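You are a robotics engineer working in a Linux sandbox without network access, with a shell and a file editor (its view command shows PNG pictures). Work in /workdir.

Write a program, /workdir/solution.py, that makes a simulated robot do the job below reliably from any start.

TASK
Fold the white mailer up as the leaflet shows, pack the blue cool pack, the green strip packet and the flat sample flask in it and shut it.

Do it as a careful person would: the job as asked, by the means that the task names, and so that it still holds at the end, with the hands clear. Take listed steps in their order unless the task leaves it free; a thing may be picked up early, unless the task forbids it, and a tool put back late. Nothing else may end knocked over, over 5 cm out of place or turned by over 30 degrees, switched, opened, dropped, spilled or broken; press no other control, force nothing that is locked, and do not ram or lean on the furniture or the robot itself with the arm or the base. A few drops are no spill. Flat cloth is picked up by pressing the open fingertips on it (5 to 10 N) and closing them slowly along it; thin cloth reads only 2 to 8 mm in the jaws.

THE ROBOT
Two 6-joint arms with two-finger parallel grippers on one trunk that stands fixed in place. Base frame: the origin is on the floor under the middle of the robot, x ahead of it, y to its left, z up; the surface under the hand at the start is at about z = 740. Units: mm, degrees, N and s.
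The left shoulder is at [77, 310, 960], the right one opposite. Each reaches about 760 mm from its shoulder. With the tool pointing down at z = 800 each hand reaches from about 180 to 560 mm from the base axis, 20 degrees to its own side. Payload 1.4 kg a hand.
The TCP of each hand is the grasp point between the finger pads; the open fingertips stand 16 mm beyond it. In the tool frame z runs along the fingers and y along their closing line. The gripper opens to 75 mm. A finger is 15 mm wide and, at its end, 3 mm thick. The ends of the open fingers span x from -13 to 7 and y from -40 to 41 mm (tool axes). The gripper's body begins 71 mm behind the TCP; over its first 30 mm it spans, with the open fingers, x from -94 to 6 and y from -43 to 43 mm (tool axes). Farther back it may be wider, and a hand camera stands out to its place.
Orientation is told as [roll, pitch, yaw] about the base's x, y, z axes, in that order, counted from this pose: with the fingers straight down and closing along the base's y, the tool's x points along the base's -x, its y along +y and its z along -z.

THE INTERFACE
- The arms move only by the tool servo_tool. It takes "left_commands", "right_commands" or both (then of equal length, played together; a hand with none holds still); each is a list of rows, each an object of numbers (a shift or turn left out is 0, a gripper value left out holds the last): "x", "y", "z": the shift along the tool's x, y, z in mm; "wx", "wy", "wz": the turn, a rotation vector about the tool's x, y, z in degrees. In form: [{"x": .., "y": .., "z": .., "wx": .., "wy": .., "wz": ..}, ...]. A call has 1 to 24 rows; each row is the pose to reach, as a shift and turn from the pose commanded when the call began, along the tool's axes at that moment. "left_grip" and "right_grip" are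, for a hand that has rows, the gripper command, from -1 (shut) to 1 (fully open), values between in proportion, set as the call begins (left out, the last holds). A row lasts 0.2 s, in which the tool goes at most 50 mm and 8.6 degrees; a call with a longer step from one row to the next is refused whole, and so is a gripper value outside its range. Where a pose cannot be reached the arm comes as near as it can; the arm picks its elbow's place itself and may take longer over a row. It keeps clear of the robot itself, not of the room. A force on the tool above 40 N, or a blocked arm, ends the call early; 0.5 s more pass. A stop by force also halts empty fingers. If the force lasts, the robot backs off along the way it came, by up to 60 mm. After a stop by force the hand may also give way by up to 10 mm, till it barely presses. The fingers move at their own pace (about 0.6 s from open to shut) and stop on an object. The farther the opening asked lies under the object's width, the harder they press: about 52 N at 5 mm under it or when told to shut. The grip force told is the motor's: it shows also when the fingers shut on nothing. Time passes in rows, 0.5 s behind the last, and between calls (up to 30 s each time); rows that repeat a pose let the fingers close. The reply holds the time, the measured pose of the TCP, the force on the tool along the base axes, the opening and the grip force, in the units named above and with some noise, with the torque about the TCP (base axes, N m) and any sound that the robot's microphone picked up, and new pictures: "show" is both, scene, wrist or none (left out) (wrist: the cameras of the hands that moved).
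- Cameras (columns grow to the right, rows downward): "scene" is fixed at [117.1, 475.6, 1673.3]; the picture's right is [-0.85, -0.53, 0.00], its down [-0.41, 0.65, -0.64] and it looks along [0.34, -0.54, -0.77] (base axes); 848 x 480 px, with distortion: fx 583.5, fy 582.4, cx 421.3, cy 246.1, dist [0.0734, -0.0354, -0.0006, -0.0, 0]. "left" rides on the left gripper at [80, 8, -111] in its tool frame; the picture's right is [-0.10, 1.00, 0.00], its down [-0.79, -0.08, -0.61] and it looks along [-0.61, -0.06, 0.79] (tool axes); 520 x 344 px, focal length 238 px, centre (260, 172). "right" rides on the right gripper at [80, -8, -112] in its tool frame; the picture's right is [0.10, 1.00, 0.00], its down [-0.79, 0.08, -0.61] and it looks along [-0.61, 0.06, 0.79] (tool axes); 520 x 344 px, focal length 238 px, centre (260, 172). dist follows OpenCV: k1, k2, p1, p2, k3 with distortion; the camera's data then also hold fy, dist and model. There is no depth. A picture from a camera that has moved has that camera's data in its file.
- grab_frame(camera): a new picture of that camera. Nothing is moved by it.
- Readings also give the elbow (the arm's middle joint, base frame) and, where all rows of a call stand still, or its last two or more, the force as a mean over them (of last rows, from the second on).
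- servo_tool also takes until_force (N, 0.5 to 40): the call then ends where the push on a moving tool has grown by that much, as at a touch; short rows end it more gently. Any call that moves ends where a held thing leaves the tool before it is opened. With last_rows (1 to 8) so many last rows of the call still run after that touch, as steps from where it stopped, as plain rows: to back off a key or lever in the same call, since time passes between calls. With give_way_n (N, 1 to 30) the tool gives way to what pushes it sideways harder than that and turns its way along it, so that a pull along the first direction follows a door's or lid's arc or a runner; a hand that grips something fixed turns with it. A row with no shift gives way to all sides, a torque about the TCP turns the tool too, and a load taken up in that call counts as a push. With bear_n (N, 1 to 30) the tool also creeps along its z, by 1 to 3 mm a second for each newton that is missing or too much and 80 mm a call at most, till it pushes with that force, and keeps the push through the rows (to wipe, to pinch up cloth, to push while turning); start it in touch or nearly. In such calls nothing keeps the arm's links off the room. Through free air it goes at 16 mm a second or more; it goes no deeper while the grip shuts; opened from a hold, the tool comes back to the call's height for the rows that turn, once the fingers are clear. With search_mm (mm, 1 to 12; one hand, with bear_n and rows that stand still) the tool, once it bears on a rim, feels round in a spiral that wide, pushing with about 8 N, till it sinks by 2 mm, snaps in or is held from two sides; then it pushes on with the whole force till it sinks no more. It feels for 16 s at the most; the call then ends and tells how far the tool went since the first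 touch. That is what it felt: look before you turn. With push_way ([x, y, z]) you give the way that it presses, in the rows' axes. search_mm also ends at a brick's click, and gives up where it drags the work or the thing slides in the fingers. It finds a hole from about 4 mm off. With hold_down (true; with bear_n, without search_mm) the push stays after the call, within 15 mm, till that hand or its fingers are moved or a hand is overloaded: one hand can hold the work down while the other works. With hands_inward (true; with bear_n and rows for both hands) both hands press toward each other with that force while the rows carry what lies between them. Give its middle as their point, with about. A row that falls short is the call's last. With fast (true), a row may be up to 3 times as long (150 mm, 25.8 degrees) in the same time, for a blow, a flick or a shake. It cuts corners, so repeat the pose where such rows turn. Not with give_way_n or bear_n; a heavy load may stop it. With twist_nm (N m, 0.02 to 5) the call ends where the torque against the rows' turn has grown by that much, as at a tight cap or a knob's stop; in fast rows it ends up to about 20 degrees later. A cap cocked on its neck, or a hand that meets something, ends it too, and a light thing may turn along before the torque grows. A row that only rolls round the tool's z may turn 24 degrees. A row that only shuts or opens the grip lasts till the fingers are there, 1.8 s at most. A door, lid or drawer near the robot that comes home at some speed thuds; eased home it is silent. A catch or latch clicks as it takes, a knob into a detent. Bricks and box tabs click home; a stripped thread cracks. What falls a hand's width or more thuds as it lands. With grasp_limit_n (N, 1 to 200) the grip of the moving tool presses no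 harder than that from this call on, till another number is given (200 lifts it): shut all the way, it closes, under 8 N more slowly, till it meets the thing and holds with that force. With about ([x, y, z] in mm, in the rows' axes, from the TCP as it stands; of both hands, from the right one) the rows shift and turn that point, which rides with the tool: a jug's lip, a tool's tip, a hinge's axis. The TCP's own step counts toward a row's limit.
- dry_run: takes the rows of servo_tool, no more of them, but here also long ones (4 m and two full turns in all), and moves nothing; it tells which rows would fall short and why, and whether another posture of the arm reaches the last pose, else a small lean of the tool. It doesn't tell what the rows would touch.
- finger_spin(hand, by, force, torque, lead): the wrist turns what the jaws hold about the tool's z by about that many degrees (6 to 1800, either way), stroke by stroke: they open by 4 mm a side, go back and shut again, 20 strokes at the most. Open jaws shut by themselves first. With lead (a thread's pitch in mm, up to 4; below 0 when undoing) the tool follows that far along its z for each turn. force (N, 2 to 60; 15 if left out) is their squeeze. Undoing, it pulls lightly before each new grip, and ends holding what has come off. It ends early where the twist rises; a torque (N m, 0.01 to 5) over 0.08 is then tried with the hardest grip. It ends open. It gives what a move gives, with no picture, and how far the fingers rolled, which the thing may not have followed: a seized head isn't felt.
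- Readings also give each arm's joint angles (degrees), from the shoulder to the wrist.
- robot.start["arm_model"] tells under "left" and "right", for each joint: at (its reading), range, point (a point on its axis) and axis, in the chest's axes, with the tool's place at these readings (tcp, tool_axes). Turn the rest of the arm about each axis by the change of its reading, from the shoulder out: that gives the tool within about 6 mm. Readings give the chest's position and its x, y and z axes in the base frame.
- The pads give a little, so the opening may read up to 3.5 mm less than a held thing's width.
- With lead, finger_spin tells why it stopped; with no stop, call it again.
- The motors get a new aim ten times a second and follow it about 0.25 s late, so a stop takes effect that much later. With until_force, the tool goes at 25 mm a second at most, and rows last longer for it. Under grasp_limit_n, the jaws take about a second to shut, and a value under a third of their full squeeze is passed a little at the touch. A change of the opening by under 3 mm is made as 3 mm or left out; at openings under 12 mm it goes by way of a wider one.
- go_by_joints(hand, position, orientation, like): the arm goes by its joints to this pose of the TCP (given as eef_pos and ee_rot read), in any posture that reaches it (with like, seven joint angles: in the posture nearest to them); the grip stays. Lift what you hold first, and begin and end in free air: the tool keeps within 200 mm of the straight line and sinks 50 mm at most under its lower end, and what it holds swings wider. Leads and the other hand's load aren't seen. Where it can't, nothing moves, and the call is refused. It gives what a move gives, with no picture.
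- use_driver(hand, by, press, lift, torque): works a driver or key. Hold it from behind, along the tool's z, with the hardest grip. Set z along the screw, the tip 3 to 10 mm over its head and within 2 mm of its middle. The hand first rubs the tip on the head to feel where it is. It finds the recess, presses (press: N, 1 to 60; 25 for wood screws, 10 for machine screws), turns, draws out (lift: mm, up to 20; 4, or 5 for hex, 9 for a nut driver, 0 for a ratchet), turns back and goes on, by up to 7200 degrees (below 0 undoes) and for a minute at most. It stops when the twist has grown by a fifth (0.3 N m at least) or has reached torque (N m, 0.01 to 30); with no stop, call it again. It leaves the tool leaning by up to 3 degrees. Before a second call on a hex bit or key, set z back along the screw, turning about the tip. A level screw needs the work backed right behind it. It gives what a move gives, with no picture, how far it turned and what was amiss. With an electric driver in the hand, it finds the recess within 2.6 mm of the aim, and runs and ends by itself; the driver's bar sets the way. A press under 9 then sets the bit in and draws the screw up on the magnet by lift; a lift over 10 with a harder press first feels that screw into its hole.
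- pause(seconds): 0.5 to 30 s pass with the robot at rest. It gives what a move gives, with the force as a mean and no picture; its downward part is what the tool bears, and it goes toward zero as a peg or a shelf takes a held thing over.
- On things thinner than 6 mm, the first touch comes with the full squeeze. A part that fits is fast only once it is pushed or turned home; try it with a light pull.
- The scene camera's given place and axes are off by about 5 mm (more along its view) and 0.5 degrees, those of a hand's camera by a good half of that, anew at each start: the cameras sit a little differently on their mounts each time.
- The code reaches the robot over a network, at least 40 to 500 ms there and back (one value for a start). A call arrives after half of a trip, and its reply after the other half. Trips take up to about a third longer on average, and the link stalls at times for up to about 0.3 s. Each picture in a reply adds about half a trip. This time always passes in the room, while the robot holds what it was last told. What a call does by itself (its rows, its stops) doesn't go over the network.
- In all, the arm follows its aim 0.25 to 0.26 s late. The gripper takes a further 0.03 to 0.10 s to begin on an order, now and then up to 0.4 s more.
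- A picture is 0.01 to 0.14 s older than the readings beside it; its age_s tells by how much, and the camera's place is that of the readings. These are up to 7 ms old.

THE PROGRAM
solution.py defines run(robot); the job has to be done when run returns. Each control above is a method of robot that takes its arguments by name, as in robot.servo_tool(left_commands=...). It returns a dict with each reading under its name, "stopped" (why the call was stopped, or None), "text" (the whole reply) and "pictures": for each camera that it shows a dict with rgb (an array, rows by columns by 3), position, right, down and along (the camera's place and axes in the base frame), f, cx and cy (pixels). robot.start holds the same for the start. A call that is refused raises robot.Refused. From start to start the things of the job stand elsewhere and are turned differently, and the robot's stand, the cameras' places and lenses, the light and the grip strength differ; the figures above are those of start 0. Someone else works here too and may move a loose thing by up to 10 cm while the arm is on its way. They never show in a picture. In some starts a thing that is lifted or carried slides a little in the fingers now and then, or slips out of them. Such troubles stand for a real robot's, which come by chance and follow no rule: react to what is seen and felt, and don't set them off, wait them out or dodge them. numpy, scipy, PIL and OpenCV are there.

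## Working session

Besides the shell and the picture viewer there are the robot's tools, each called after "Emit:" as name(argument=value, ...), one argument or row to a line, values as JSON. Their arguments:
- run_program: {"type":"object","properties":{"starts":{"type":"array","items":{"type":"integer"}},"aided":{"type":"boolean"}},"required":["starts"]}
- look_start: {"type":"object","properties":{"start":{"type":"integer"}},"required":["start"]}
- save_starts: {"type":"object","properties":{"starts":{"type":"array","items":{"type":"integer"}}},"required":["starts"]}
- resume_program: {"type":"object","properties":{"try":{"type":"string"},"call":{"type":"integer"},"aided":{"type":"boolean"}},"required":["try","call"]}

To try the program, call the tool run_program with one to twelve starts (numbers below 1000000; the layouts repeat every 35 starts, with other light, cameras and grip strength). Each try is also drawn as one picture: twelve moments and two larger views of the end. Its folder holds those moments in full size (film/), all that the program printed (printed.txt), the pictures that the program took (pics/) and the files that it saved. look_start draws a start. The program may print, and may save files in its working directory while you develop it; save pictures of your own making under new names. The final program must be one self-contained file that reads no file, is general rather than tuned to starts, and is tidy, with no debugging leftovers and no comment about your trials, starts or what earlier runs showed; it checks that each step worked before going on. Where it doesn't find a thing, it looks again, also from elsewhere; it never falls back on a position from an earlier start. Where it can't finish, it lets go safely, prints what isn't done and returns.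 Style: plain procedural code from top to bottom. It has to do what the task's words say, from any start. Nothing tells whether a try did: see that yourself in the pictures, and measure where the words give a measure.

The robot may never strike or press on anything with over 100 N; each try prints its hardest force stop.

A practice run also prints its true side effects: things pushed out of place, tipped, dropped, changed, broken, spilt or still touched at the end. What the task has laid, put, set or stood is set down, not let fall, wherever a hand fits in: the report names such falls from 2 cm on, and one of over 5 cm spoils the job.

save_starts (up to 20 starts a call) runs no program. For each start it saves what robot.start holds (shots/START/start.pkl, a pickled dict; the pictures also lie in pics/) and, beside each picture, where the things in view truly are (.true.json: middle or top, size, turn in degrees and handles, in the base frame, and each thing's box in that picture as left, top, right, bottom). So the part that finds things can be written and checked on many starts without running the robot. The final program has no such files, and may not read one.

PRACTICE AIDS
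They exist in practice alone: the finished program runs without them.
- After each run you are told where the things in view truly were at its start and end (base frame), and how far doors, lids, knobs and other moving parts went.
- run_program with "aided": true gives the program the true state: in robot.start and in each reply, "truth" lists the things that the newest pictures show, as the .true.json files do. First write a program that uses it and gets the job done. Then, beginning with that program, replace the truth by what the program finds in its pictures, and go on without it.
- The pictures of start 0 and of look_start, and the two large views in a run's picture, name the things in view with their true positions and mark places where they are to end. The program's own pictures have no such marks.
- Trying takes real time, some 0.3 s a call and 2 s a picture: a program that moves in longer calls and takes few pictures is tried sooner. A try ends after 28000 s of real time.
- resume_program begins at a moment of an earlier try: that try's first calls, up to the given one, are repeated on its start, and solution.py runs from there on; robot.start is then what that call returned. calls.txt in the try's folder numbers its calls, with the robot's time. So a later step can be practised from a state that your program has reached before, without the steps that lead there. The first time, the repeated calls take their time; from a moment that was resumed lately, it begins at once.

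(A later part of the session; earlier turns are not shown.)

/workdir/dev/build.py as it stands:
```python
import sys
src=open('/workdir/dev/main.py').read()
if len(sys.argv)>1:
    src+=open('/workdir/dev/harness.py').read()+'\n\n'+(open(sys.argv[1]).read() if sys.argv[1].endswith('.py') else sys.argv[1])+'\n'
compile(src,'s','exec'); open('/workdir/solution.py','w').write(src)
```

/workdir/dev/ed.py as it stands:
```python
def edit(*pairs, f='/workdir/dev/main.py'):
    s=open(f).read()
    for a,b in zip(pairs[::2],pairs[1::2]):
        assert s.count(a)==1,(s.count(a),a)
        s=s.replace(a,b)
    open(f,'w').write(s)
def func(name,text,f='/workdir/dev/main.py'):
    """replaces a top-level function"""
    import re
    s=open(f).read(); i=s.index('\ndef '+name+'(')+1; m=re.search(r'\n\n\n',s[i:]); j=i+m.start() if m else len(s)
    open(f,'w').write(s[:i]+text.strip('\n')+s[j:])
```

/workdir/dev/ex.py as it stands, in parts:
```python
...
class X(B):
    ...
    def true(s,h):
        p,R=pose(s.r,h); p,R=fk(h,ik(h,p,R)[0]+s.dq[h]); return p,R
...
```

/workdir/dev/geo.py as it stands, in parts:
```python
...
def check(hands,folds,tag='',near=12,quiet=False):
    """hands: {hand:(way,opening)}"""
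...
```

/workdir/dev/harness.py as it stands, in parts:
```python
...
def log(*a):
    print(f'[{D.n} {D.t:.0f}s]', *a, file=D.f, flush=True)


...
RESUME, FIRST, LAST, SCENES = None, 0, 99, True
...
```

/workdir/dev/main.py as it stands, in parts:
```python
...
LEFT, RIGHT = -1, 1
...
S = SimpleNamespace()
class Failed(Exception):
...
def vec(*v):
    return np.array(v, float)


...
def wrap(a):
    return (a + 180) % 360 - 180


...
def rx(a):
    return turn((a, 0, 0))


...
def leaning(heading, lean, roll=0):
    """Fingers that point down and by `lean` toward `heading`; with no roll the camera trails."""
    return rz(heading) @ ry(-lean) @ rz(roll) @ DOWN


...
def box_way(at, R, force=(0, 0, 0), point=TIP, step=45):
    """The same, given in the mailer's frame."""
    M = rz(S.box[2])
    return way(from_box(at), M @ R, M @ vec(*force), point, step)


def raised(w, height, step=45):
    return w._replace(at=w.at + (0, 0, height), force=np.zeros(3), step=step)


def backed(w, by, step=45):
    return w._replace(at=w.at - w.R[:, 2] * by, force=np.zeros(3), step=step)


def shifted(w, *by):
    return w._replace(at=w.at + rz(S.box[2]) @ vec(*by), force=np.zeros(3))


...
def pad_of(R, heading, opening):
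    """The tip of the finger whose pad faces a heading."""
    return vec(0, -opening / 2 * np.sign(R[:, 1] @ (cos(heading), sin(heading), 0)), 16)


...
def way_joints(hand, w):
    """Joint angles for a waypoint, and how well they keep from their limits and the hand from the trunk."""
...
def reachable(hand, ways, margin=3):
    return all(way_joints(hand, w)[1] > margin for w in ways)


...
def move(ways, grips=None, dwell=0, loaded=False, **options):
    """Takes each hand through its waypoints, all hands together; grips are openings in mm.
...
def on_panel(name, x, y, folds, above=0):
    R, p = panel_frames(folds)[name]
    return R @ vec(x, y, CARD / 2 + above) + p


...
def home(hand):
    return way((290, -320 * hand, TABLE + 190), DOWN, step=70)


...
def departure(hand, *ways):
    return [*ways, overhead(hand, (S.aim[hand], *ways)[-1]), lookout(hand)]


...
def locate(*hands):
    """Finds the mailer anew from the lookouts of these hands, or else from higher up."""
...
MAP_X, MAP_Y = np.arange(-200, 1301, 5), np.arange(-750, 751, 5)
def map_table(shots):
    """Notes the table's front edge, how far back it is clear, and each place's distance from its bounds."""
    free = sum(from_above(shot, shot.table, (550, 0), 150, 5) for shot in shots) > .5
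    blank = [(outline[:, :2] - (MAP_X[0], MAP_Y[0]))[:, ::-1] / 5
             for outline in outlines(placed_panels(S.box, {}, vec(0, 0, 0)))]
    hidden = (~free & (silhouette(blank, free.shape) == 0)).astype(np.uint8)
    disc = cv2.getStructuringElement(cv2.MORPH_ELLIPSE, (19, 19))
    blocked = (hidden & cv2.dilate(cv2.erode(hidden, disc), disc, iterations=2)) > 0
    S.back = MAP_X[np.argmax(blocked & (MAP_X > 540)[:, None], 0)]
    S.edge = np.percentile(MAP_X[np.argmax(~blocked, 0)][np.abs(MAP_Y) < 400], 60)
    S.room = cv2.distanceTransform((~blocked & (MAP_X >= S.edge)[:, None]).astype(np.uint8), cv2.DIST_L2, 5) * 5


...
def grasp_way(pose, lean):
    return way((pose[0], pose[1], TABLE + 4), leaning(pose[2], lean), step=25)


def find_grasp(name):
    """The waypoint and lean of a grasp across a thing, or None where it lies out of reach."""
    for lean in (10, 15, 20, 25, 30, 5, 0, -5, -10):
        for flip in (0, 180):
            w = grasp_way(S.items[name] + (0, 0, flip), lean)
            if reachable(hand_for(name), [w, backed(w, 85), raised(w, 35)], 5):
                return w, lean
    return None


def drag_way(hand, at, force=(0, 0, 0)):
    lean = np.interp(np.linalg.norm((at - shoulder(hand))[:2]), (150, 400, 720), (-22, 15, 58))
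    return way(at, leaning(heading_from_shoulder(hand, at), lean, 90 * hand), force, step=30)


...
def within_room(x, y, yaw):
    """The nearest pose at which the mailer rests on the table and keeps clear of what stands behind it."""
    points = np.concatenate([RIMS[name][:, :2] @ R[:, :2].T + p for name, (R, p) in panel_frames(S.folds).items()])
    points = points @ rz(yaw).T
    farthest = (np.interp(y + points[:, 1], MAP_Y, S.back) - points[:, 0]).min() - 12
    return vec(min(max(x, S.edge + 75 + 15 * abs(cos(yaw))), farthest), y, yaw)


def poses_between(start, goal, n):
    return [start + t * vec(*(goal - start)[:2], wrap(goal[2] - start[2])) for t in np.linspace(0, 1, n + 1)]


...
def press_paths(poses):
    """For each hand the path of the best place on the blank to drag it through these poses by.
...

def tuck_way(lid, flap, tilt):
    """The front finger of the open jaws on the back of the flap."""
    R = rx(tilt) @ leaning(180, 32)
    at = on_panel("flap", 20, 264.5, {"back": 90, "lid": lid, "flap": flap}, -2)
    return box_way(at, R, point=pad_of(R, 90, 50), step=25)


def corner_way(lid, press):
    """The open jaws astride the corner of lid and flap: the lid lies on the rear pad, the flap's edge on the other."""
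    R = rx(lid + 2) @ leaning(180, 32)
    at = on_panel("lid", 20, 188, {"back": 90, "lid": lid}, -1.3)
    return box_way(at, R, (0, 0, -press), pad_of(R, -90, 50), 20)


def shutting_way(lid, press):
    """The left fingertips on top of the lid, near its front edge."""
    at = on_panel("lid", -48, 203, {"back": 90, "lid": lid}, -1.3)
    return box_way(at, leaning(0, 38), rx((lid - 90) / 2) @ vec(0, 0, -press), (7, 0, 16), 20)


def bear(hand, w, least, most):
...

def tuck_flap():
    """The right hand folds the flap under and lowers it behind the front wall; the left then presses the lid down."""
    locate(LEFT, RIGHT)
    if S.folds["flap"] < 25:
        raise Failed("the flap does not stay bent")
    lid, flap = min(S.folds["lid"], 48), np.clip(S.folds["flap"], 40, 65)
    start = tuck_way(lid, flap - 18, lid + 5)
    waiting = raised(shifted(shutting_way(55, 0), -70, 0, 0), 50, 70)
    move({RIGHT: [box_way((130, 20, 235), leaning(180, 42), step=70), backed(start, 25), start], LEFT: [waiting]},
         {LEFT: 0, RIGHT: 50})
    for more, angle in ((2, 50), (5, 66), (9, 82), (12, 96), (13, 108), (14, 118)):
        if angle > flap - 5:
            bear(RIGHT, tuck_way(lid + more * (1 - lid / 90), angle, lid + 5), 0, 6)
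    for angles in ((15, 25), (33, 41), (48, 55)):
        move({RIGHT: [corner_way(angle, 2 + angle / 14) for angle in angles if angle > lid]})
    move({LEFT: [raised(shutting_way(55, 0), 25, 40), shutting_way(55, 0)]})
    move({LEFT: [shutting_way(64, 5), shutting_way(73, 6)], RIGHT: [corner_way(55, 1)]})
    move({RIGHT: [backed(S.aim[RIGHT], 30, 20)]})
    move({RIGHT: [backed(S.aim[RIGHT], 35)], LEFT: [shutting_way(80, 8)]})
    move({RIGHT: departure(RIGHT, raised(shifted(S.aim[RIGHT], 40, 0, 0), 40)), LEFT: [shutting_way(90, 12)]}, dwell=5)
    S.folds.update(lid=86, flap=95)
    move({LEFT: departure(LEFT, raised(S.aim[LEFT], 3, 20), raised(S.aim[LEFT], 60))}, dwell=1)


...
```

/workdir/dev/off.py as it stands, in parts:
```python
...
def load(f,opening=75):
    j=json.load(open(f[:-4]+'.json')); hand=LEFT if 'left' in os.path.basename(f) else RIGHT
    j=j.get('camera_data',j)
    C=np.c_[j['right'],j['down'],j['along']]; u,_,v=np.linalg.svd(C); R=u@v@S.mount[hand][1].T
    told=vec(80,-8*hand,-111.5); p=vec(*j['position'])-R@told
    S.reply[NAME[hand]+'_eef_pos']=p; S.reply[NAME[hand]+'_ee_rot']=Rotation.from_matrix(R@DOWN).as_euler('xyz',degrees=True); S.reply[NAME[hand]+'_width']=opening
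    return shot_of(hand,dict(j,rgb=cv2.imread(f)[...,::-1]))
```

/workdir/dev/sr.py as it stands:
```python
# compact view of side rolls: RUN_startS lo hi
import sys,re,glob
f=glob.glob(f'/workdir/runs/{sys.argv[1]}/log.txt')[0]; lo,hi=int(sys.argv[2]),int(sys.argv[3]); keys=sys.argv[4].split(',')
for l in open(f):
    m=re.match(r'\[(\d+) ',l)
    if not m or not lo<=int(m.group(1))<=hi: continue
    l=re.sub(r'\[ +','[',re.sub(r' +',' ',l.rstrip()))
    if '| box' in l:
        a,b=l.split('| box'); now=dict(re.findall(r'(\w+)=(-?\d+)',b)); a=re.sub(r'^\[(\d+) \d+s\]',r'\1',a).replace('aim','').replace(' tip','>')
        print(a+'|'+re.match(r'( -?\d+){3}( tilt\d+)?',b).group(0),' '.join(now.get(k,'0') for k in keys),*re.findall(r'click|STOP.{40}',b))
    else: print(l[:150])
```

```bash
cd /workdir/dev; cat > q2.py <<'EOF'
from geo import *
import json,glob
S.box=vec(423,-61,6); S.items={'cool pack':vec(212,258,-70)}; S.edge=140
at=vec(207,250,757)
w=drag_way(LEFT,at); print(way_joints(LEFT,w)); check({LEFT:(w,0)},{})
w=drag_way(LEFT,at+(0,0,50)); print(way_joints(LEFT,w)); check({LEFT:(w,0)},{})
for lean in (30,20,10,0,-10,-20,-30,-40):
    for flip in (0,180):
        w=grasp_way(S.items['cool pack']+(0,0,flip),lean); q,m=way_joints(LEFT,w); print(lean,flip,q.round(),round(m))
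for n in range(35):
    T={}
    for c in ('scene','left','right'):
        j=json.load(open(f'/workdir/shots/{n}/pics/000_{c}.true.json'))
        for t in (j if isinstance(j,list) else j.get('things',j)): T.setdefault(t['name'],t)
    out=f"{n} mailer {T['white mailer']['centre'][:2]} {T['white mailer']['yaw']}"
    for k,name in {'cool pack': 'blue cool pack', 'strip packet': 'green strip packet', 'flask': 'flat sample flask'}.items():
        if name in T:
            t=T[name]; S.items[k]=vec(*t['centre'][:2],t['yaw']+90*(t['size'][1]>t['size'][0]))
            if not find_grasp(k): out+=f" | {k} {S.items[k]}"
    print(out)
EOF
python q2.py; ls /workdir/runs/059_start60/pics | tail -8; grep -n "^51 \|^ *51[ .:]" /workdir/runs/059_start60/calls.txt | cut -c1-300
```

```text
(array([ 30. ,  20.7, 139.7,  40.4,  86. , -79.5]), np.float64(0.46570098965628404))
 | L m=35 f-/plank=20 body/plank=9
(array([ 30. ,  10.6, 136.5,  53.7,  86. , -79.5]), np.float64(7.362955400385431))
 | L m=34
30 0 [ -3.  -2. 170.   3.  61. -71.] -9
30 180 [ 28.  17. 147.  39. 109. 142.] -24
20 0 [  9.  -2. 167.   5.  73. -60.] -5
20 180 [ 21.   9. 155.  30. 105. 133.] -15
10 0 [ 19.   2. 162.  10.  82. -51.] -4
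10 180 [ 12.   3. 161.  21.  98. 122.] -5
0 0 [ 27.   9. 155.  15.  90. -43.] 1
0 180 [  0.   0. 166.  14.  90. 110.] -7
-10 0 [ 32.  18. 148.  22.  96. -37.] 4
-10 180 [-13.   3. 169.   7.  80.  97.] -6
-20 0 [ 37.  27. 140.  30. 101. -32.] 6
-20 180 [-25.  11. 169.   2.  70.  84.] -11
-30 0 [ 40.  36. 131.  39. 105. -27.] 7
-30 180 [-36.  22. 166.   1.  61.  71.] -6
-40 0 [ 42.  46. 122.  48. 108. -22.] 9
-40 180 [-45.  35. 160.   5.  54.  59.] -4
0 mailer [420.0, -94.0] -112.0 | strip packet [625. 145.  70.] | flask [ 694. -312. -169.]
1 mailer [395.0, 110.0] -55.0 | cool pack [709. 254. -98.]
2 mailer [455.0, 37.0] 80.0
3 mailer [294.0, 7.0] -129.0
4 mailer [394.0, 80.0] -132.0
5 mailer [320.0, -156.0] -80.0
6 mailer [469.0, -62.0] -73.0 | cool pack [675. 328. 172.]
7 mailer [515.0, -50.0] 97.0 | strip packet [761. 259. -21.]
8 mailer [343.0, 58.0] -116.0
9 mailer [402.0, 105.0] -114.0
10 mailer [430.0, -51.0] -118.0
11 mailer [504.0, -131.0] -35.0
12 mailer [353.0, -3.0] -74.0
13 mailer [416.0, 67.0] -119.0 | cool pack [559. 408. 104.]
14 mailer [438.0, 51.0] -99.0
15 mailer [356.0, 65.0] -171.0
16 mailer [430.0, 62.0] -73.0 | strip packet [ 663.  276. -154.]
17 mailer [425.0, 38.0] -82.0 | strip packet [657. 262. -84.]
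18 mailer [434.0, 48.0] -110.0 | strip packet [690. 268. -68.] | flask [ 636. -213.  -96.]
19 mailer [521.0, 0.0] 52.0 | strip packet [706. 363. -98.]
20 mailer [500.0, -54.0] 174.0 | flask [ 662. -361. -101.]
21 mailer [365.0, -31.0] -84.0
22 mailer [511.0, 34.0] 151.0
23 mailer [534.0, 11.0] 61.0
24 mailer [311.0, 34.0] -89.0
25 mailer [423.0, -61.0] 6.0
26 mailer [311.0, -5.0] 144.0
27 mailer [361.0, 37.0] -91.0
28 mailer [405.0, 18.0] -80.0
29 mailer [412.0, 99.0] -87.0 | flask [ 646. -191.  110.]
30 mailer [442.0, -31.0] -125.0 | strip packet [ 673.  236. -112.]
31 mailer [361.0, -77.0] -91.0
32 mailer [366.0, -64.0] -49.0
33 mailer [326.0, 113.0] -108.0
34 mailer [377.0, -13.0] -107.0
069_left.json
069_left.png
072_scene.json
072_scene.png
081_left.json
081_left.png
084_scene.json
084_scene.png
51:51 52.4 s servo_tool
```

```bash
cd /workdir/dev; ls ../runs/059_start55/st; cat > q3.py <<'EOF'
from geo import *
import pickle, main as M
d,T=pickle.load(open('/workdir/runs/059_start55/st/75.pkl','rb')); S.__dict__.update(d)
print(S.box,S.edge,S.back[90:211:10])
x = within_room(415, 0, -32)[0]
goal = within_room(x, 0, np.interp(x, (365, 415), (-22, -40))); print(goal)
spin = wrap(goal[2] - S.box[2]) * 1.3
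for most in (52, 42, 32, 20, 0):
    x = goal[0] + abs(spin) / 6 if abs(spin) <= most else max(goal[0], S.edge + 145)
    end = vec(x, goal[1], S.box[2] + np.clip(spin, -most, most))
    count = int(max(abs(end[2] - S.box[2]) / 5, np.linalg.norm((end - S.box)[:2]) / 18)) + 2
    poses = [S.box] + [within_room(*pose) for pose in poses_between(S.box, end, count)[1:]]
    print(most,end,poses[1],poses[-1],press_paths(poses) is None)
EOF
python q3.py
```

```text
104.pkl
29.pkl
37.pkl
44.pkl
51.pkl
75.pkl
[498.8 -53.5 173.9] 300.0 [1060 1065 1125 1155 -200 1120 1070 1065 1020 1000  930  965  975]
[-431.    0.  -22.]
52 [445.    0.  225.9] [-439.1  -49.1  178.3] [-459.8    0.   225.9] True
42 [445.    0.  215.9] [-439.1  -48.2  178.1] [-439.     0.   215.9] True
32 [445.    0.  205.9] [-439.   -46.8  177.9] [-422.6    0.   205.9] True
20 [445.    0.  193.9] [-438.8  -44.6  177.3] [-388.6    0.   193.9] True
0 [445.    0.  173.9] [-438.5  -44.6  173.9] [-434.     0.   173.9] True
```

```bash
cd /workdir/dev; cat > e2.py <<'EOF'
from ed import *
edit('''    S.back = MAP_X[np.argmax(blocked & (MAP_X > 540)[:, None], 0)]
''','''    blocked[-1] = True
    S.back = MAP_X[np.argmax(blocked & (MAP_X > 540)[:, None], 0)]
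''','for lean in (10, 15, 20, 25, 30, 5, 0, -5, -10):','for lean in (10, 15, 20, 25, 30, 5, 0, -5, -10, -15, -20, -25):')
EOF
python e2.py; cat > q2.py <<'EOF'
from geo import *
S.box=vec(423,-61,6); S.edge=140
print('    ',*[f'{y:3d}' for y in range(60,620,40)])
for x in (180,200,220,240,260,300,340,400,500,560,620,680,740,800):
    row=[]
    for y in range(60,620,40):
        n=0
        for yaw in range(-90,90,20):
            S.items={'cool pack':vec(x,y,yaw)}
            n+=find_grasp('cool pack') is not None
        at=vec(x,y,757)
        row.append(f"{n}{' ' if n==9 else 'd' if reachable(LEFT,[drag_way(LEFT,at),backed(drag_way(LEFT,at),85)]) else '!'} ")
    print(x,' ',*row)
EOF
python q2.py
```

```text
      60 100 140 180 220 260 300 340 380 420 460 500 540 580
180   4!  4!  4!  4!  4!  4!  4!  4!  4!  4!  4!  4!  4!  4! 
200   6!  6!  6!  6!  6!  6!  6d  6d  6d  6d  6!  6d  6d  6d 
220   9   9   9   9   9   9   9   9   9   9   9   9   9   9  
240   9   9   9   9   9   9   9   9   9   9   9   9   9   9  
260   9   9   9   9   9   9   9   9   9   9   9   9   9   9  
300   9   9   9   9   9   9   9   9   9   9   9   9   9   9  
340   9   9   9   9   9   9   9   9   9   9   9   9   9   9  
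400   9   9   9   9   9   9   9   9   9   9   9   9   9   9  
500   9   9   9   9   9   9   9   9   9   9   9   9   9   8d 
560   7d  8d  8d  9   9   9   9   9   9   9   8d  8d  7d  7d 
620   2d  4d  5d  6d  7d  7d  6d  7d  7d  6d  5d  4d  2d  0d 
680   0d  0d  0d  0d  0d  0d  0d  0d  0d  0d  0d  0d  0d  0d 
740   0d  0d  0d  0d  0d  0d  0d  0d  0d  0d  0d  0d  0d  0d 
800   0!  0!  0!  0!  0!  0d  0d  0d  0!  0!  0!  0!  0!  0! 
```

```bash
cd /workdir/dev; python build.py "RESUME=('059_start40',369); FIRST=22"; ls ../runs/059_start40/st | tr '\n' ' '
```

```text
108.pkl 120.pkl 136.pkl 144.pkl 161.pkl 180.pkl 199.pkl 220.pkl 250.pkl 285.pkl 289.pkl 31.pkl 311.pkl 322.pkl 334.pkl 351.pkl 369.pkl 39.pkl 449.pkl 46.pkl 53.pkl 60.pkl 76.pkl 
```

Emit:
resume_program(
  try="059_start40",
  call=369,
  aided=true,
)

```text
start 40: the program ran to its end; ended at 573 s after 73 calls; force stops 0; side effects: none; picture: runs/060_start40/film.png
truly, at the start (base frame, mm): white mailer middle [320.0, -156.0, 741.0], turned -80.0 degrees; blue cool pack middle [537.0, 252.0, 748.0], turned 121.0 degrees; white mailer inside top [324.0, -155.0, 743.0], turned -80.0 degrees; green strip packet middle [326.0, 151.0, 748.0], turned -141.0 degrees; flat sample flask middle [329.0, -542.0, 750.0], turned -136.0 degrees; white mailer left inner wall middle [286.0, 40.0, 741.0], turned to 0.0 degrees (shut 90.0, open 0.0); white mailer left wall top middle [292.0, 7.0, 741.0], turned to 0.0 degrees (shut 90.0, open 0.0); white mailer right outer wall middle [342.0, -284.0, 741.0], turned to -0.0 degrees (shut 90.0, open 0.0); white mailer left outer wall middle [298.0, -28.0, 741.0], turned to -0.0 degrees (shut 90.0, open 0.0); white mailer right front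 ear middle [257.0, -287.0, 741.0], turned to -0.0 degrees (shut 90.0, open 0.0); white mailer right wall top middle [348.0, -318.0, 741.0], turned to 0.0 degrees (shut 90.0, open 0.0); white mailer left front ear middle [217.0, -53.0, 741.0], turned to -0.0 degrees (shut 90.0, open 0.0); white mailer front wall middle [236.0, -170.0, 741.0], turned to 0.0 degrees (shut 90.0, open 0.0); white mailer right inner wall middle [354.0, -352.0, 741.0], turned to 0.0 degrees (shut 90.0, open 0.0); white mailer right back ear middle [423.0, -259.0, 741.0], turned to 0.0 degrees (shut 90.0, open 0.0); white mailer left back ear middle [383.0, -25.0, 741.0], turned to 0.0 degrees (shut 90.0, open 0.0)
truly, at the end (base frame, mm): white mailer middle [371.0, -122.0, 741.0], turned -96.0 degrees; blue cool pack middle [344.0, -125.0, 751.0], turned 84.0 degrees; white mailer inside top [375.0, -122.0, 743.0], turned -96.0 degrees; green strip packet middle [339.0, -120.0, 768.0], turned 84.0 degrees; flat sample flask middle [342.0, -135.0, 787.0], turned -93.0 degrees; white mailer tuck flap middle [384.0, -123.0, 912.0], turned to 75.4 degrees (shut 90.0, open 0.0); white mailer lid middle [419.0, -127.0, 857.0], turned to 7.9 degrees (shut 90.0, open 0.0); white mailer right lid wing middle [387.0, -209.0, 854.0], turned to 93.2 degrees (shut 90.0, open 0.0); white mailer left lid wing middle [405.0, -38.0, 854.0], turned to 91.7 degrees (shut 90.0, open 0.0); white mailer right wall top middle [361.0, -216.0, 805.0], turned to 85.2 degrees (shut 90.0, open 0.0); white mailer left wall top middle [381.0, -27.0, 805.0], turned to 84.6 degrees (shut 90.0, open 0.0); white mailer front wall middle [318.0, -116.0, 773.0], turned to 90.2 degrees (shut 90.0, open 0.0); white mailer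 back wall middle [425.0, -127.0, 773.0], turned to 89.5 degrees (shut 90.0, open 0.0); white mailer right inner wall middle [362.0, -212.0, 774.0], turned to 94.1 degrees (shut 90.0, open 0.0); white mailer right outer wall middle [361.0, -220.0, 773.0], turned to 89.6 degrees (shut 90.0, open 0.0); white mailer left inner wall middle [381.0, -31.0, 774.0], turned to 94.7 degrees (shut 90.0, open 0.0)
truly, parts that move: white mailer left inner wall turns from 90 (shut) to 0 (open) degrees: 0 at the start, 0 to 110.7 on the way, 94.7 at the end; white mailer left wall top turns from 90 (shut) to 0 (open) degrees: 0 at the start, -0.2 to 97.3 on the way, 84.6 at the end; white mailer right outer wall turns from 90 (shut) to 0 (open) degrees: -0 at the start, -0 to 90.4 on the way, 89.6 at the end; white mailer left outer wall turns from 90 (shut) to 0 (open) degrees: -0 at the start, -0.1 to 90.6 on the way, 89.6 at the end; white mailer right front ear turns from 90 (shut) to 0 (open) degrees: -0 at the start, -20.3 to 172 on the way, 89.5 at the end; white mailer right wall top turns from 90 (shut) to 0 (open) degrees: 0 at the start, 0 to 98.2 on the way, 85.2 at the end; white mailer left front ear turns from 90 (shut) to 0 (open) degrees: -0 at the start, -20.3 to 172 on the way, 89.5 at the end; white mailer front wall turns from 90 (shut) to 0 (open) degrees: 0 at the start, 0 to 145.3 on the way, 90.2 at the end
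Could not tuck the flap in: the flap did not go in
Could not tuck the flap in: the jaws missed the card
Could not tuck the flap in: the jaws missed the card
```

```bash
cd /workdir/dev; python sr.py 060_start40 369 420 F,B,Lid,Tk,lW,rW | cut -c1-170
```

```text
370 R [45 54 197]>[43 57 198] f[0 0 0] w2 | 433 10 -117 90 90 0 0 92 94
371 R [45 54 197]>[45 56 196] f[0 0 -8] w2 | 434 10 -117 tilt1 90 90 0 0 92 94
372 L [-109 -97 234]>[-110 -98 230] f[0 0 1] w74 | 434 10 -117 tilt1 90 90 0 0 92 94
[373 490s] FIT L 0.94 187 dbox [2 -4 1] err [-12 -14 -2] dtcp [0 0 0] lid=4/1.4
374 L [-88 -24 72]>[-91 -30 65] f[1 1 -13] w0 R [45 54 197]>[47 54 198] f[0 0 0] w2 | 429 4 -117 90 90 0 0 92 94
375 R [45 46 190]>[48 44 191] f[-1 2 -7] w2 | 430 4 -116 90 88 0 42 92 94
376 R [45 45 179]>[50 47 178] f[-1 1 -6] w2 | 430 4 -116 90 88 -6 76 92 94
377 R [45 48 169]>[52 48 169] f[-2 2 -7] w2 | 430 4 -116 90 88 -8 98 92 94
379 R [45 32 187]>[49 37 188] f[0 -1 -2] w2 | 429 5 -117 90 88 -3 56 92 94
380 R [45 32 187]>[49 37 188] f[-1 -1 -2] w2 | 429 5 -117 90 88 -3 56 92 94
381 L [-114 -97 234]>[-115 -97 232] f[0 0 1] w0 | 429 5 -117 90 89 -3 56 92 94
382 R [45 33 188]>[47 36 191] f[0 -1 0] w2 | 408 11 -87 90 89 0 51 92 94
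383 R [45 33 188]>[44 33 187] f[0 0 0] w55 | 408 11 -87 90 89 0 51 92 94
384 R [140 -28 228]>[139 -30 225] f[0 0 1] w55 | 408 11 -87 90 89 0 51 92 94
385 L [-142 -29 234]>[-144 -31 231] f[0 0 1] w75 R [140 -28 228]>[138 -30 224] f[1 0 1] w75 | 408 11 -87 90 89 0 51 92 94
[387 510s] FIT L 0.91 161 dbox [2 0 1] err [-6 -11 -2] dtcp [0 0 0] lid=1/-1.3 flap=51/51.3
[387 510s] FIT R 0.91 170 dbox [0 0 0] err [-6 -12 -2] dtcp [0 0 0] lid=1/-1.3 flap=51/51.3
388 L [-112 -16 169]>[-117 -17 169] f[1 0 -1] w0 R [20 55 208]>[19 51 209] f[0 1 0] w50 | 408 11 -87 90 89 0 51 92 94
389 R [20 40 199]>[19 40 195] f[1 0 1] w50 | 408 11 -87 90 90 4 61 92 94
390 R [20 28 186]>[19 29 188] f[0 0 0] w50 | 408 11 -87 90 91 6 68 92 94
391 R [20 18 170]>[19 18 173] f[0 0 -1] w50 | 408 11 -87 90 91 10 84 92 94
392 R [20 14 157]>[19 15 162] f[0 0 -2] w50 | 408 11 -87 90 91 13 95 92 94
393 R [20 16 147]>[19 15 152] f[0 1 -4] w50 | 408 11 -87 90 91 15 108 92 94
394 R [20 19 140]>[21 19 136] f[0 1 -2] w50 | 409 11 -87 90 91 5 122 92 94
395 R [20 3 118]>[20 0 114] f[1 0 -3] w51 | 409 11 -87 90 91 24 122 92 94
396 R [20 -10 102]>[21 -16 96] f[0 1 -5] w51 | 406 9 -87 90 91 41 121 92 94
397 R [20 -17 85]>[22 -21 82] f[-1 1 -6] w50 | 406 9 -87 91 91 54 123 92 94
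398 L [-42 -16 119]>[-115 -15 165] f[24 6 -26] w0 | 407 10 -86 91 91 53 123 92 94 STOP stopped in row 1 (right hand): the held
399 L [-42 -16 119]>[-42 -16 118] f[0 0 0] w0 R [20 -17 85]>[21 -21 82] f[-1 1 -6] w50 | 406 10 -86 91 91 54 122 92 94
400 L [-42 -28 95]>[-37 -4 103] f[-1 -4 -5] w0 R [20 -17 85]>[22 -19 84] f[-1 1 -2] w50 | 406 10 -86 91 91 54 122 92 94
401 R [36 -38 99]>[36 -46 87] f[1 0 2] w50 | 370 0 -77 90 91 52 124 92 94
402 L [-42 -30 85]>[-51 -39 66] f[-1 -1 -3] w0 R [54 -63 115]>[53 -72 100] f[1 0 2] w51 | 333 -20 -76 90 91 42 132 92 94
403 L [-42 -32 70]>[-73 -71 24] f[2 2 -4] w0 R [139 -29 228]>[140 -30 217] f[0 -1 4] w52 | 355 -125 -100 tilt11 90 89 -7 119 92 94
404 L [-143 -28 234]>[-148 -29 233] f[1 0 0] w0 | 357 -126 -100 tilt12 90 89 -9 119 92 94
405 L [-143 -28 234]>[-148 -28 234] f[1 0 0] w75 R [139 -29 228]>[140 -30 217] f[0 0 4] w74 | 360 -126 -100 90 90 6 75 92 93
[407 534s] FIT L 0.92 142 dbox [-55 -132 -13] err [-14 -7 -2] dtcp [0 0 0] lid=8/5.9 flap=84/75.4
[407 534s] FIT R 0.92 79 dbox [-1 -2 0] err [-14 -9 -2] dtcp [0 0 0] lid=8/5.9 flap=75/75.4
[407 534s] FAILED <run_path>.Failed: the flap did not go in box 360 -126 -100 F=90 B=90 Lid=6 Tk=75 lfe=90 lbe=90 lO=90 lT=85 lI=95 lW=92 rfe=90 rbe=9
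409 L [-277 -32 234]>[-282 -33 234] f[1 0 0] w75 | 360 -126 -100 90 90 6 75 92 93
410 L [-277 -32 234]>[-282 -33 234] f[1 0 0] w75 | 360 -126 -100 90 90 6 75 92 93
411 L [-273 -53 234]>[-274 -54 233] f[0 0 0] w75 | 360 -126 -100 90 90 6 75 92 93
412 R [-1 29 228]>[-2 28 221] f[1 0 2] w74 | 360 -126 -100 90 90 6 75 92 93
413 R [-1 29 228]>[-2 28 221] f[1 0 2] w74 | 360 -126 -100 90 90 6 75 92 93
414 R [3 7 228]>[1 6 224] f[1 0 2] w74 | 360 -126 -100 90 90 6 75 92 93
[416 542s] FIT L 0.93 181 dbox [1 2 0] err [-13 -8 -2] dtcp [0 0 0] lid=8/5.9 flap=75/75.4
[416 542s] FIT R 0.93 44 dbox [1 0 0] err [-12 -8 -2] dtcp [0 0 0] lid=9/5.9 flap=75/75.4
[417 542s] FIT R 0.97 43 dbox [4 -1 0] err [-9 -9 -2] dtcp [0 0 0] lid=11/5.9 flap=72/75.4
418 R [64 -39 300]>[68 -37 300] f[-1 0 0] w74 | 360 -126 -100 90 90 6 75 92 93
[419 547s] FIT R 0.95 137 dbox [0 -1 0] err [-9 -10 -2] dtcp [0 0 0] lid=9/5.9 flap=77/75.4
420 R [45 22 191]>[46 25 196] f[-1 0 -1] w74 | 362 -124 -99 90 89 7 83 92 93
```

```bash
cd /workdir/dev
cat > e3.py <<'EOF'
from ed import *
func('tuck_way','''
def tuck_way(lid, flap, tilt, opening, press=0):
    """The front finger of the open jaws on the back of the flap."""
    R = rx(tilt) @ leaning(180, 32)
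    at = on_panel("flap", 10, 261, {"back": 90, "lid": lid, "flap": flap}, -1.3)
    return box_way(at, R, (0, 0, -press), pad_of(R, 90, opening), 20)
''')
func('corner_way','')
func('shutting_way','''
def shutting_way(lid, tilt, opening, press):
    """The rear finger of the open jaws on top of the lid."""
    R = rx(tilt) @ leaning(180, 32)
    at = on_panel("lid", 10, 186, {"back": 90, "lid": lid}, -1.3)
    return box_way(at, R, (0, 0, -press), pad_of(R, -90, opening), 15)
''')
func('tuck_flap','''
def tuck_flap():
    """Squeezes the flap under the lid between two fingertips, lowers it behind the front wall and presses the lid down."""
    locate(LEFT, RIGHT)
    if S.folds["flap"] < 25:
        raise Failed("the flap does not stay bent")
    lid, flap = min(S.folds["lid"], 48), np.clip(S.folds["flap"], 40, 65)
    start = tuck_way(lid, flap - 18, lid - 10, 58)
    move({RIGHT: [box_way((130, 20, 235), leaning(180, 42), step=70), backed(start, 25), start], LEFT: [home(LEFT)]},
         {RIGHT: 58})
    for more, angle, press in ((3, 55, .5), (7, 72, 1.5), (12, 88, 3)):
        move({RIGHT: [tuck_way(lid + more, angle, lid - 10, 58, press)]})
    for more, angle, lag, opening, press in ((16, 97, 28, 52, 4.5), (21, 108, 29, 46, 5.5), (26, 120, 25, 40, 6)):
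        move({RIGHT: [tuck_way(lid + more, angle, lid + more - lag, opening, press)]}, {RIGHT: opening})
    for angle in (36, 46, 54, 61, 68):
        move({RIGHT: [tuck_way(angle, 120, angle - 26, 40, 6.5)]})
    for angle, tilt, opening in ((71, 34, 50), (75, 20, 62), (82, 5, 75), (90, -10, 75)):
        move({RIGHT: [shutting_way(angle, tilt, opening, 10)]}, {RIGHT: opening})
    S.folds.update(lid=86, flap=95)
    move({RIGHT: departure(RIGHT, raised(S.aim[RIGHT], 3, 20), raised(S.aim[RIGHT], 60))}, dwell=1)
''')
s=open('main.py').read().replace('\n\n\n\n\n\n','\n\n\n'); open('main.py','w').write(s)
EOF
python e3.py; python build.py "LAST=99"; python dry.py 27 230 720;  python dry.py 19 365 860; cat > r.py <<'EOF'
RESUME=('059_start40',369); FIRST=22; LAST=22
def attempt(what, step, *arguments):
    try: step(*arguments); return True
    except Failed as e: log('FAILED', e); return False
EOF
python build.py r.py; sed -i "s/ w{width(h):.0f}\"/ w{width(h):.0f}\" + (f\" g{S.reply[NAME[h] + '_grip_force']:.0f}\" if width(h) > 8 and S.reply[NAME[h] + '_grip_force'] > 2 else '')/" harness.py; python build.py r.py; grep -n "def tip_line" -A3 harness.py
```

```text
27 sim time 554 calls 390 
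crease_back:1268 (2) {'left': (3, 2, array([ 65,  36, 140, -40, 130, -37]))} 
tuck_flap:1458 (7) {'right': (2, 6, array([ 26,  56,  27,  81,  57, -60]))} 
tuck_flap:1461 (2) {'right': (2, 1, array([ 27,  58,  28,  82,  58, -58]))} 
19 sim time 587 calls 410 
34:def tip_line(h):
35-    M = rz(-S.box[2])
36-    return f"{'LR'[h > 0]} aim{to_box(S.aim[h].at + S.aim[h].R @ (TIP - S.aim[h].point)).round().astype(int)} tip{to_box(point_now(h)).round().astype(int)} f{(M @ felt_force(h)).round().astype(int)} w{width(h):.0f}" + (f" g{S.reply[NAME[h] + '_grip_force']:.0f}" if width(h) > 8 and S.reply[NAME[h] + '_grip_force'] > 2 else '')
37-
```

Emit:
resume_program(
  try="059_start40",
  call=369,
  aided=true,
)

```text
start 40: the program ran to its end; ended at 534 s after 39 calls; force stops 0; side effects: none; picture: runs/061_start40/film.png
truly, at the start (base frame, mm): white mailer middle [320.0, -156.0, 741.0], turned -80.0 degrees; blue cool pack middle [537.0, 252.0, 748.0], turned 121.0 degrees; white mailer inside top [324.0, -155.0, 743.0], turned -80.0 degrees; green strip packet middle [326.0, 151.0, 748.0], turned -141.0 degrees; flat sample flask middle [329.0, -542.0, 750.0], turned -136.0 degrees; white mailer left inner wall middle [286.0, 40.0, 741.0], turned to 0.0 degrees (shut 90.0, open 0.0); white mailer left wall top middle [292.0, 7.0, 741.0], turned to 0.0 degrees (shut 90.0, open 0.0); white mailer right outer wall middle [342.0, -284.0, 741.0], turned to -0.0 degrees (shut 90.0, open 0.0); white mailer left outer wall middle [298.0, -28.0, 741.0], turned to -0.0 degrees (shut 90.0, open 0.0); white mailer right front ear middle [257.0, -287.0, 741.0], turned to -0.0 degrees (shut 90.0, open 0.0); white mailer right wall top middle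 [348.0, -318.0, 741.0], turned to 0.0 degrees (shut 90.0, open 0.0); white mailer left front ear middle [217.0, -53.0, 741.0], turned to -0.0 degrees (shut 90.0, open 0.0); white mailer front wall middle [236.0, -170.0, 741.0], turned to 0.0 degrees (shut 90.0, open 0.0); white mailer right inner wall middle [354.0, -352.0, 741.0], turned to 0.0 degrees (shut 90.0, open 0.0); white mailer right back ear middle [423.0, -259.0, 741.0], turned to 0.0 degrees (shut 90.0, open 0.0); white mailer left back ear middle [383.0, -25.0, 741.0], turned to 0.0 degrees (shut 90.0, open 0.0)
truly, at the end (base frame, mm): white mailer middle [387.0, 4.0, 741.0], turned -90.0 degrees; blue cool pack middle [393.0, 4.0, 751.0], turned 89.0 degrees; green strip packet middle [396.0, 8.0, 768.0], turned 90.0 degrees; white mailer right wall top middle [387.0, -91.0, 805.0], turned to 85.2 degrees (shut 90.0, open 0.0); white mailer right lid wing middle [383.0, -81.0, 802.0], turned to 93.7 degrees (shut 90.0, open 0.0); white mailer left wall top middle [386.0, 100.0, 805.0], turned to 84.6 degrees (shut 90.0, open 0.0); white mailer left lid wing middle [382.0, 91.0, 802.0], turned to 92.2 degrees (shut 90.0, open 0.0); white mailer lid middle [391.0, 5.0, 823.0], turned to 68.4 degrees (shut 90.0, open 0.0); white mailer right outer wall middle [387.0, -94.0, 773.0], turned to 89.6 degrees (shut 90.0, open 0.0); white mailer tuck flap middle [339.0, 4.0, 814.0], turned to 103.6 degrees (shut 90.0, open 0.0); white mailer left outer wall middle [386.0, 103.0, 773.0], turned to 89.6 degrees (shut 90.0, open 0.0); white mailer front wall middle [332.0, 4.0, 773.0], turned to 89.3 degrees (shut 90.0, open 0.0); white mailer back wall middle [441.0, 5.0, 773.0], turned to 90.5 degrees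 (shut 90.0, open 0.0); leaflet middle [720.0, -106.0, 873.0], turned -94.0 degrees
truly, parts that move: white mailer left inner wall turns from 90 (shut) to 0 (open) degrees: 0 at the start, 0 to 94.7 on the way, 94.7 at the end; white mailer left wall top turns from 90 (shut) to 0 (open) degrees: 0 at the start, 0 to 84.6 on the way, 84.6 at the end; white mailer right outer wall turns from 90 (shut) to 0 (open) degrees: -0 at the start, -0 to 89.6 on the way, 89.6 at the end; white mailer left outer wall turns from 90 (shut) to 0 (open) degrees: -0 at the start, -0 to 90.4 on the way, 89.6 at the end; white mailer right front ear turns from 90 (shut) to 0 (open) degrees: -0 at the start, -0 to 89.5 on the way, 89.5 at the end; white mailer right wall top turns from 90 (shut) to 0 (open) degrees: 0 at the start, 0 to 85.2 on the way, 85.2 at the end; white mailer left front ear turns from 90 (shut) to 0 (open) degrees: -0 at the start, -0 to 90 on the way, 89.5 at the end; white mailer front wall turns from 90 (shut) to 0 (open) degrees: 0 at the start, 0 to 89.5 on the way, 89.3 at the end
```

```bash
cd /workdir/dev; python sr.py 061_start40 386 420 F,B,Lid,Tk,lW,rW | cut -c1-170
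```

```text
[387 510s] FIT L 0.91 155 dbox [2 0 0] err [-7 -11 -3] dtcp [0 0 0] lid=1/-1.0 flap=51/51.1
[387 510s] FIT R 0.91 166 dbox [0 0 0] err [-7 -11 -2] dtcp [0 0 0] lid=1/-1.0 flap=51/51.1
388 L [-321 -109 190]>[-327 -113 192] f[1 0 -1] w75 R [10 59 198]>[10 56 201] f[0 0 -1] w58 | 410 12 -87 90 89 0 60 92 94
389 R [10 41 185]>[8 38 184] f[0 0 0] w58 | 410 12 -87 90 89 0 76 92 94
390 R [10 29 171]>[8 24 167] f[1 1 -1] w58 | 410 12 -87 90 90 4 90 92 94
391 R [10 20 155]>[8 14 148] f[1 1 -1] w58 | 410 12 -87 90 91 10 103 92 94
392 R [10 12 144]>[7 11 142] f[1 0 -4] w52 | 409 12 -87 90 91 12 108 92 94
393 R [10 6 134]>[7 8 129] f[1 0 -4] w46 | 409 12 -87 90 91 18 123 92 94
394 R [10 4 125]>[8 1 120] f[1 0 -4] w39 g2 | 406 11 -87 90 91 25 133 92 94
395 R [10 -5 117]>[8 -7 111] f[1 0 -5] w39 g3 | 406 11 -87 90 91 35 134 92 94
396 R [10 -13 106]>[8 -16 101] f[1 -1 -5] w39 g4 | 406 11 -87 90 91 46 134 92 94
397 R [10 -18 96]>[9 -24 88] f[1 -1 -4] w39 g3 | 406 11 -87 90 91 59 132 92 94
398 R [10 -22 87]>[11 -28 78] f[1 0 -5] w39 g4 | 406 10 -87 90 91 68 131 92 94
399 R [10 -24 78]>[11 -31 68] f[1 0 -5] w38 | 406 10 -87 89 91 78 131 92 94
400 R [10 -32 74]>[12 -34 67] f[1 -1 -8] w50 | 404 9 -88 87 91 74 120 92 94
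401 R [10 -41 73]>[14 -40 64] f[1 -2 -7] w62 | 395 6 -89 87 91 78 113 92 94
402 R [10 -52 72]>[15 -44 66] f[0 -2 -8] w75 | 389 4 -90 88 90 82 104 92 94
403 R [10 -52 72]>[14 -40 80] f[-2 -1 -13] w75 | 389 4 -90 89 90 69 104 92 94
404 R [140 -29 228]>[138 -31 223] f[0 0 2] w75 | 387 4 -90 89 90 68 104 92 94
405 L [-143 -28 234]>[-146 -27 230] f[0 0 1] w75 R [140 -29 228]>[138 -30 223] f[0 0 2] w75 | 387 4 -90 89 90 68 104 92 94
[407 533s] FIT L 0.91 153 dbox [-23 -6 -2] err [-8 -10 -2] dtcp [0 0 0] lid=73/68.4 flap=99/103.6
[407 533s] FIT R 0.91 122 dbox [0 0 0] err [-7 -10 -2] dtcp [0 0 0] lid=73/68.4 flap=100/103.6
[408 533s] STEP 22 tuck the flap in ok real 178s box 387 4 -90 F=89 B=90 Lid=68 Tk=104 lfe=90 lbe=90 lO=90 lT=85 lI=95 lW=92 rfe=90 rbe=90 rO=90 rT=85
```

```bash
cd /workdir/dev
cat > e3.py <<'EOF'
from ed import *
edit('on_panel("flap", 10, 261, {"back": 90, "lid": lid, "flap": flap}, -1.3)','on_panel("flap", 18, 261, {"back": 90, "lid": lid, "flap": flap}, -4)')
func('shutting_way','''
def shutting_way(lid, press):
    """The left fingertips on top of the lid, near its front edge."""
    at = on_panel("lid", -48, 203, {"back": 90, "lid": lid}, -1.3)
    return box_way(at, leaning(0, 38), (0, 0, -press), (7, 0, 16), 20)
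''')
func('tuck_flap','''
def tuck_flap():
    """The right hand squeezes the flap under the lid and lowers it behind the front wall; the left presses the lid down."""
    locate(LEFT, RIGHT)
    if S.folds["flap"] < 25:
        raise Failed("the flap does not stay bent")
    lid, flap = min(S.folds["lid"], 48), np.clip(S.folds["flap"], 40, 65)
    start = tuck_way(lid, flap - 18, lid - 8, 58)
    waiting = raised(shifted(shutting_way(70, 0), -80, 0, 0), 60, 70)
    move({RIGHT: [box_way((130, 20, 245), leaning(180, 42), step=70), raised(start, 20, 45), start], LEFT: [waiting]},
         {LEFT: 0, RIGHT: 58})
    for more, angle, lag, opening, press in ((2, 58, 10, 58, 0), (5, 74, 13, 58, .5), (9, 87, 17, 58, 1.5),
                                             (14, 94, 25, 48, 2.5), (20, 107, 28, 42, 4), (26, 120, 25, 37, 4.5)):
        move({RIGHT: [tuck_way(lid + more, angle, lid + more - lag, opening, press)]}, {RIGHT: opening})
    for angle in (36, 46, 55, 63, 70):
        move({RIGHT: [tuck_way(angle, 120, angle - 27, 37, 5.5)]})
    move({LEFT: [raised(shutting_way(70, 0), 25, 40), shutting_way(78, 0), shutting_way(80, 4)]})
    move({LEFT: [shutting_way(82, 9)], RIGHT: [backed(S.aim[RIGHT], 8, 10)]}, {RIGHT: 45})
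    move({LEFT: [shutting_way(88, 12)], RIGHT: [backed(S.aim[RIGHT], 45, 20)]})
    move({RIGHT: departure(RIGHT, raised(shifted(S.aim[RIGHT], 40, 0, 0), 40))}, dwell=3)
    S.folds.update(lid=86, flap=95)
    move({LEFT: departure(LEFT, raised(S.aim[LEFT], 3, 20), raised(S.aim[LEFT], 60))}, dwell=1)
''')
EOF
python e3.py; python build.py "LAST=99"; python dry.py 27 230 720;  python dry.py 19 365 860; python build.py r.py
```

```text
tuck_flap:1465 (6)  gap (16, 6, 'f-')
tuck_flap:1466 (3)  gap (15, 1, 'f-')
27 sim time 555 calls 390 
crease_back:1268 (2) {'left': (3, 2, array([ 65,  36, 140, -40, 130, -37]))} 
tuck_flap:1458 (6) {'right': (3, 5, array([ 26,  53,  30,  79,  58, -60]))} 
tuck_flap:1462 (2) {'right': (1, 1, array([ 27,  59,  26,  84,  59, -59]))} 
tuck_flap:1465 (6)  gap (16, 6, 'f-')
tuck_flap:1466 (3)  gap (15, 1, 'f-')
19 sim time 588 calls 410 
```

Emit:
resume_program(
  try="059_start40",
  call=369,
  aided=true,
)

```text
start 40: the program ran to its end; ended at 537 s after 40 calls; force stops 0; side effects: none; picture: runs/062_start40/film.png
truly, at the start (base frame, mm): white mailer middle [320.0, -156.0, 741.0], turned -80.0 degrees; blue cool pack middle [537.0, 252.0, 748.0], turned 121.0 degrees; white mailer inside top [324.0, -155.0, 743.0], turned -80.0 degrees; green strip packet middle [326.0, 151.0, 748.0], turned -141.0 degrees; flat sample flask middle [329.0, -542.0, 750.0], turned -136.0 degrees; white mailer left inner wall middle [286.0, 40.0, 741.0], turned to 0.0 degrees (shut 90.0, open 0.0); white mailer left wall top middle [292.0, 7.0, 741.0], turned to 0.0 degrees (shut 90.0, open 0.0); white mailer right outer wall middle [342.0, -284.0, 741.0], turned to -0.0 degrees (shut 90.0, open 0.0); white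 mailer left outer wall middle [298.0, -28.0, 741.0], turned to -0.0 degrees (shut 90.0, open 0.0); white mailer right front ear middle [257.0, -287.0, 741.0], turned to -0.0 degrees (shut 90.0, open 0.0); white mailer right wall top middle [348.0, -318.0, 741.0], turned to 0.0 degrees (shut 90.0, open 0.0); white mailer left front ear middle [217.0, -53.0, 741.0], turned to -0.0 degrees (shut 90.0, open 0.0); white mailer front wall middle [236.0, -170.0, 741.0], turned to 0.0 degrees (shut 90.0, open 0.0); white mailer right inner wall middle [354.0, -352.0, 741.0], turned to 0.0 degrees (shut 90.0, open 0.0); white mailer right back ear middle [423.0, -259.0, 741.0], turned to 0.0 degrees (shut 90.0, open 0.0); white mailer left back ear middle [383.0, -25.0, 741.0], turned to 0.0 degrees (shut 90.0, open 0.0)
truly, at the end (base frame, mm): white mailer right wall top middle [420.0, -82.0, 805.0], turned to 85.2 degrees (shut 90.0, open 0.0); white mailer left wall top middle [412.0, 108.0, 805.0], turned to 84.6 degrees (shut 90.0, open 0.0); white mailer right lid wing middle [421.0, -72.0, 779.0], turned to 93.7 degrees (shut 90.0, open 0.0); white mailer right outer wall middle [420.0, -85.0, 773.0], turned to 89.6 degrees (shut 90.0, open 0.0); white mailer right inner wall middle [420.0, -78.0, 774.0], turned to 94.1 degrees (shut 90.0, open 0.0); white mailer left lid wing middle [413.0, 99.0, 779.0], turned to 92.2 degrees (shut 90.0, open 0.0); white mailer left outer wall middle [411.0, 112.0, 773.0], turned to 89.6 degrees (shut 90.0, open 0.0); white mailer left inner wall middle [412.0, 104.0, 774.0], turned to 94.7 degrees (shut 90.0, open 0.0); white mailer lid middle [416.0, 13.0, 802.0], turned to 91.3 degrees (shut 90.0, open 0.0); white mailer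 front wall middle [361.0, 11.0, 773.0], turned to 89.2 degrees (shut 90.0, open 0.0); white mailer tuck flap middle [364.0, 11.0, 772.0], turned to 88.3 degrees (shut 90.0, open 0.0); white mailer back wall middle [469.0, 16.0, 773.0], turned to 91.2 degrees (shut 90.0, open 0.0); leaflet middle [720.0, -106.0, 873.0], turned -94.0 degrees
truly, parts that move: white mailer left inner wall turns from 90 (shut) to 0 (open) degrees: 0 at the start, 0 to 94.7 on the way, 94.7 at the end; white mailer left wall top turns from 90 (shut) to 0 (open) degrees: 0 at the start, 0 to 84.6 on the way, 84.6 at the end; white mailer right outer wall turns from 90 (shut) to 0 (open) degrees: -0 at the start, -0 to 89.6 on the way, 89.6 at the end; white mailer left outer wall turns from 90 (shut) to 0 (open) degrees: -0 at the start, -0 to 90.4 on the way, 89.6 at the end; white mailer right front ear turns from 90 (shut) to 0 (open) degrees: -0 at the start, -0 to 89.5 on the way, 89.5 at the end; white mailer right wall top turns from 90 (shut) to 0 (open) degrees: 0 at the start, 0 to 85.2 on the way, 85.2 at the end; white mailer left front ear turns from 90 (shut) to 0 (open) degrees: -0 at the start, -0 to 90 on the way, 89.5 at the end; white mailer front wall turns from 90 (shut) to 0 (open) degrees: 0 at the start, 0 to 89.7 on the way, 89.2 at the end
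```

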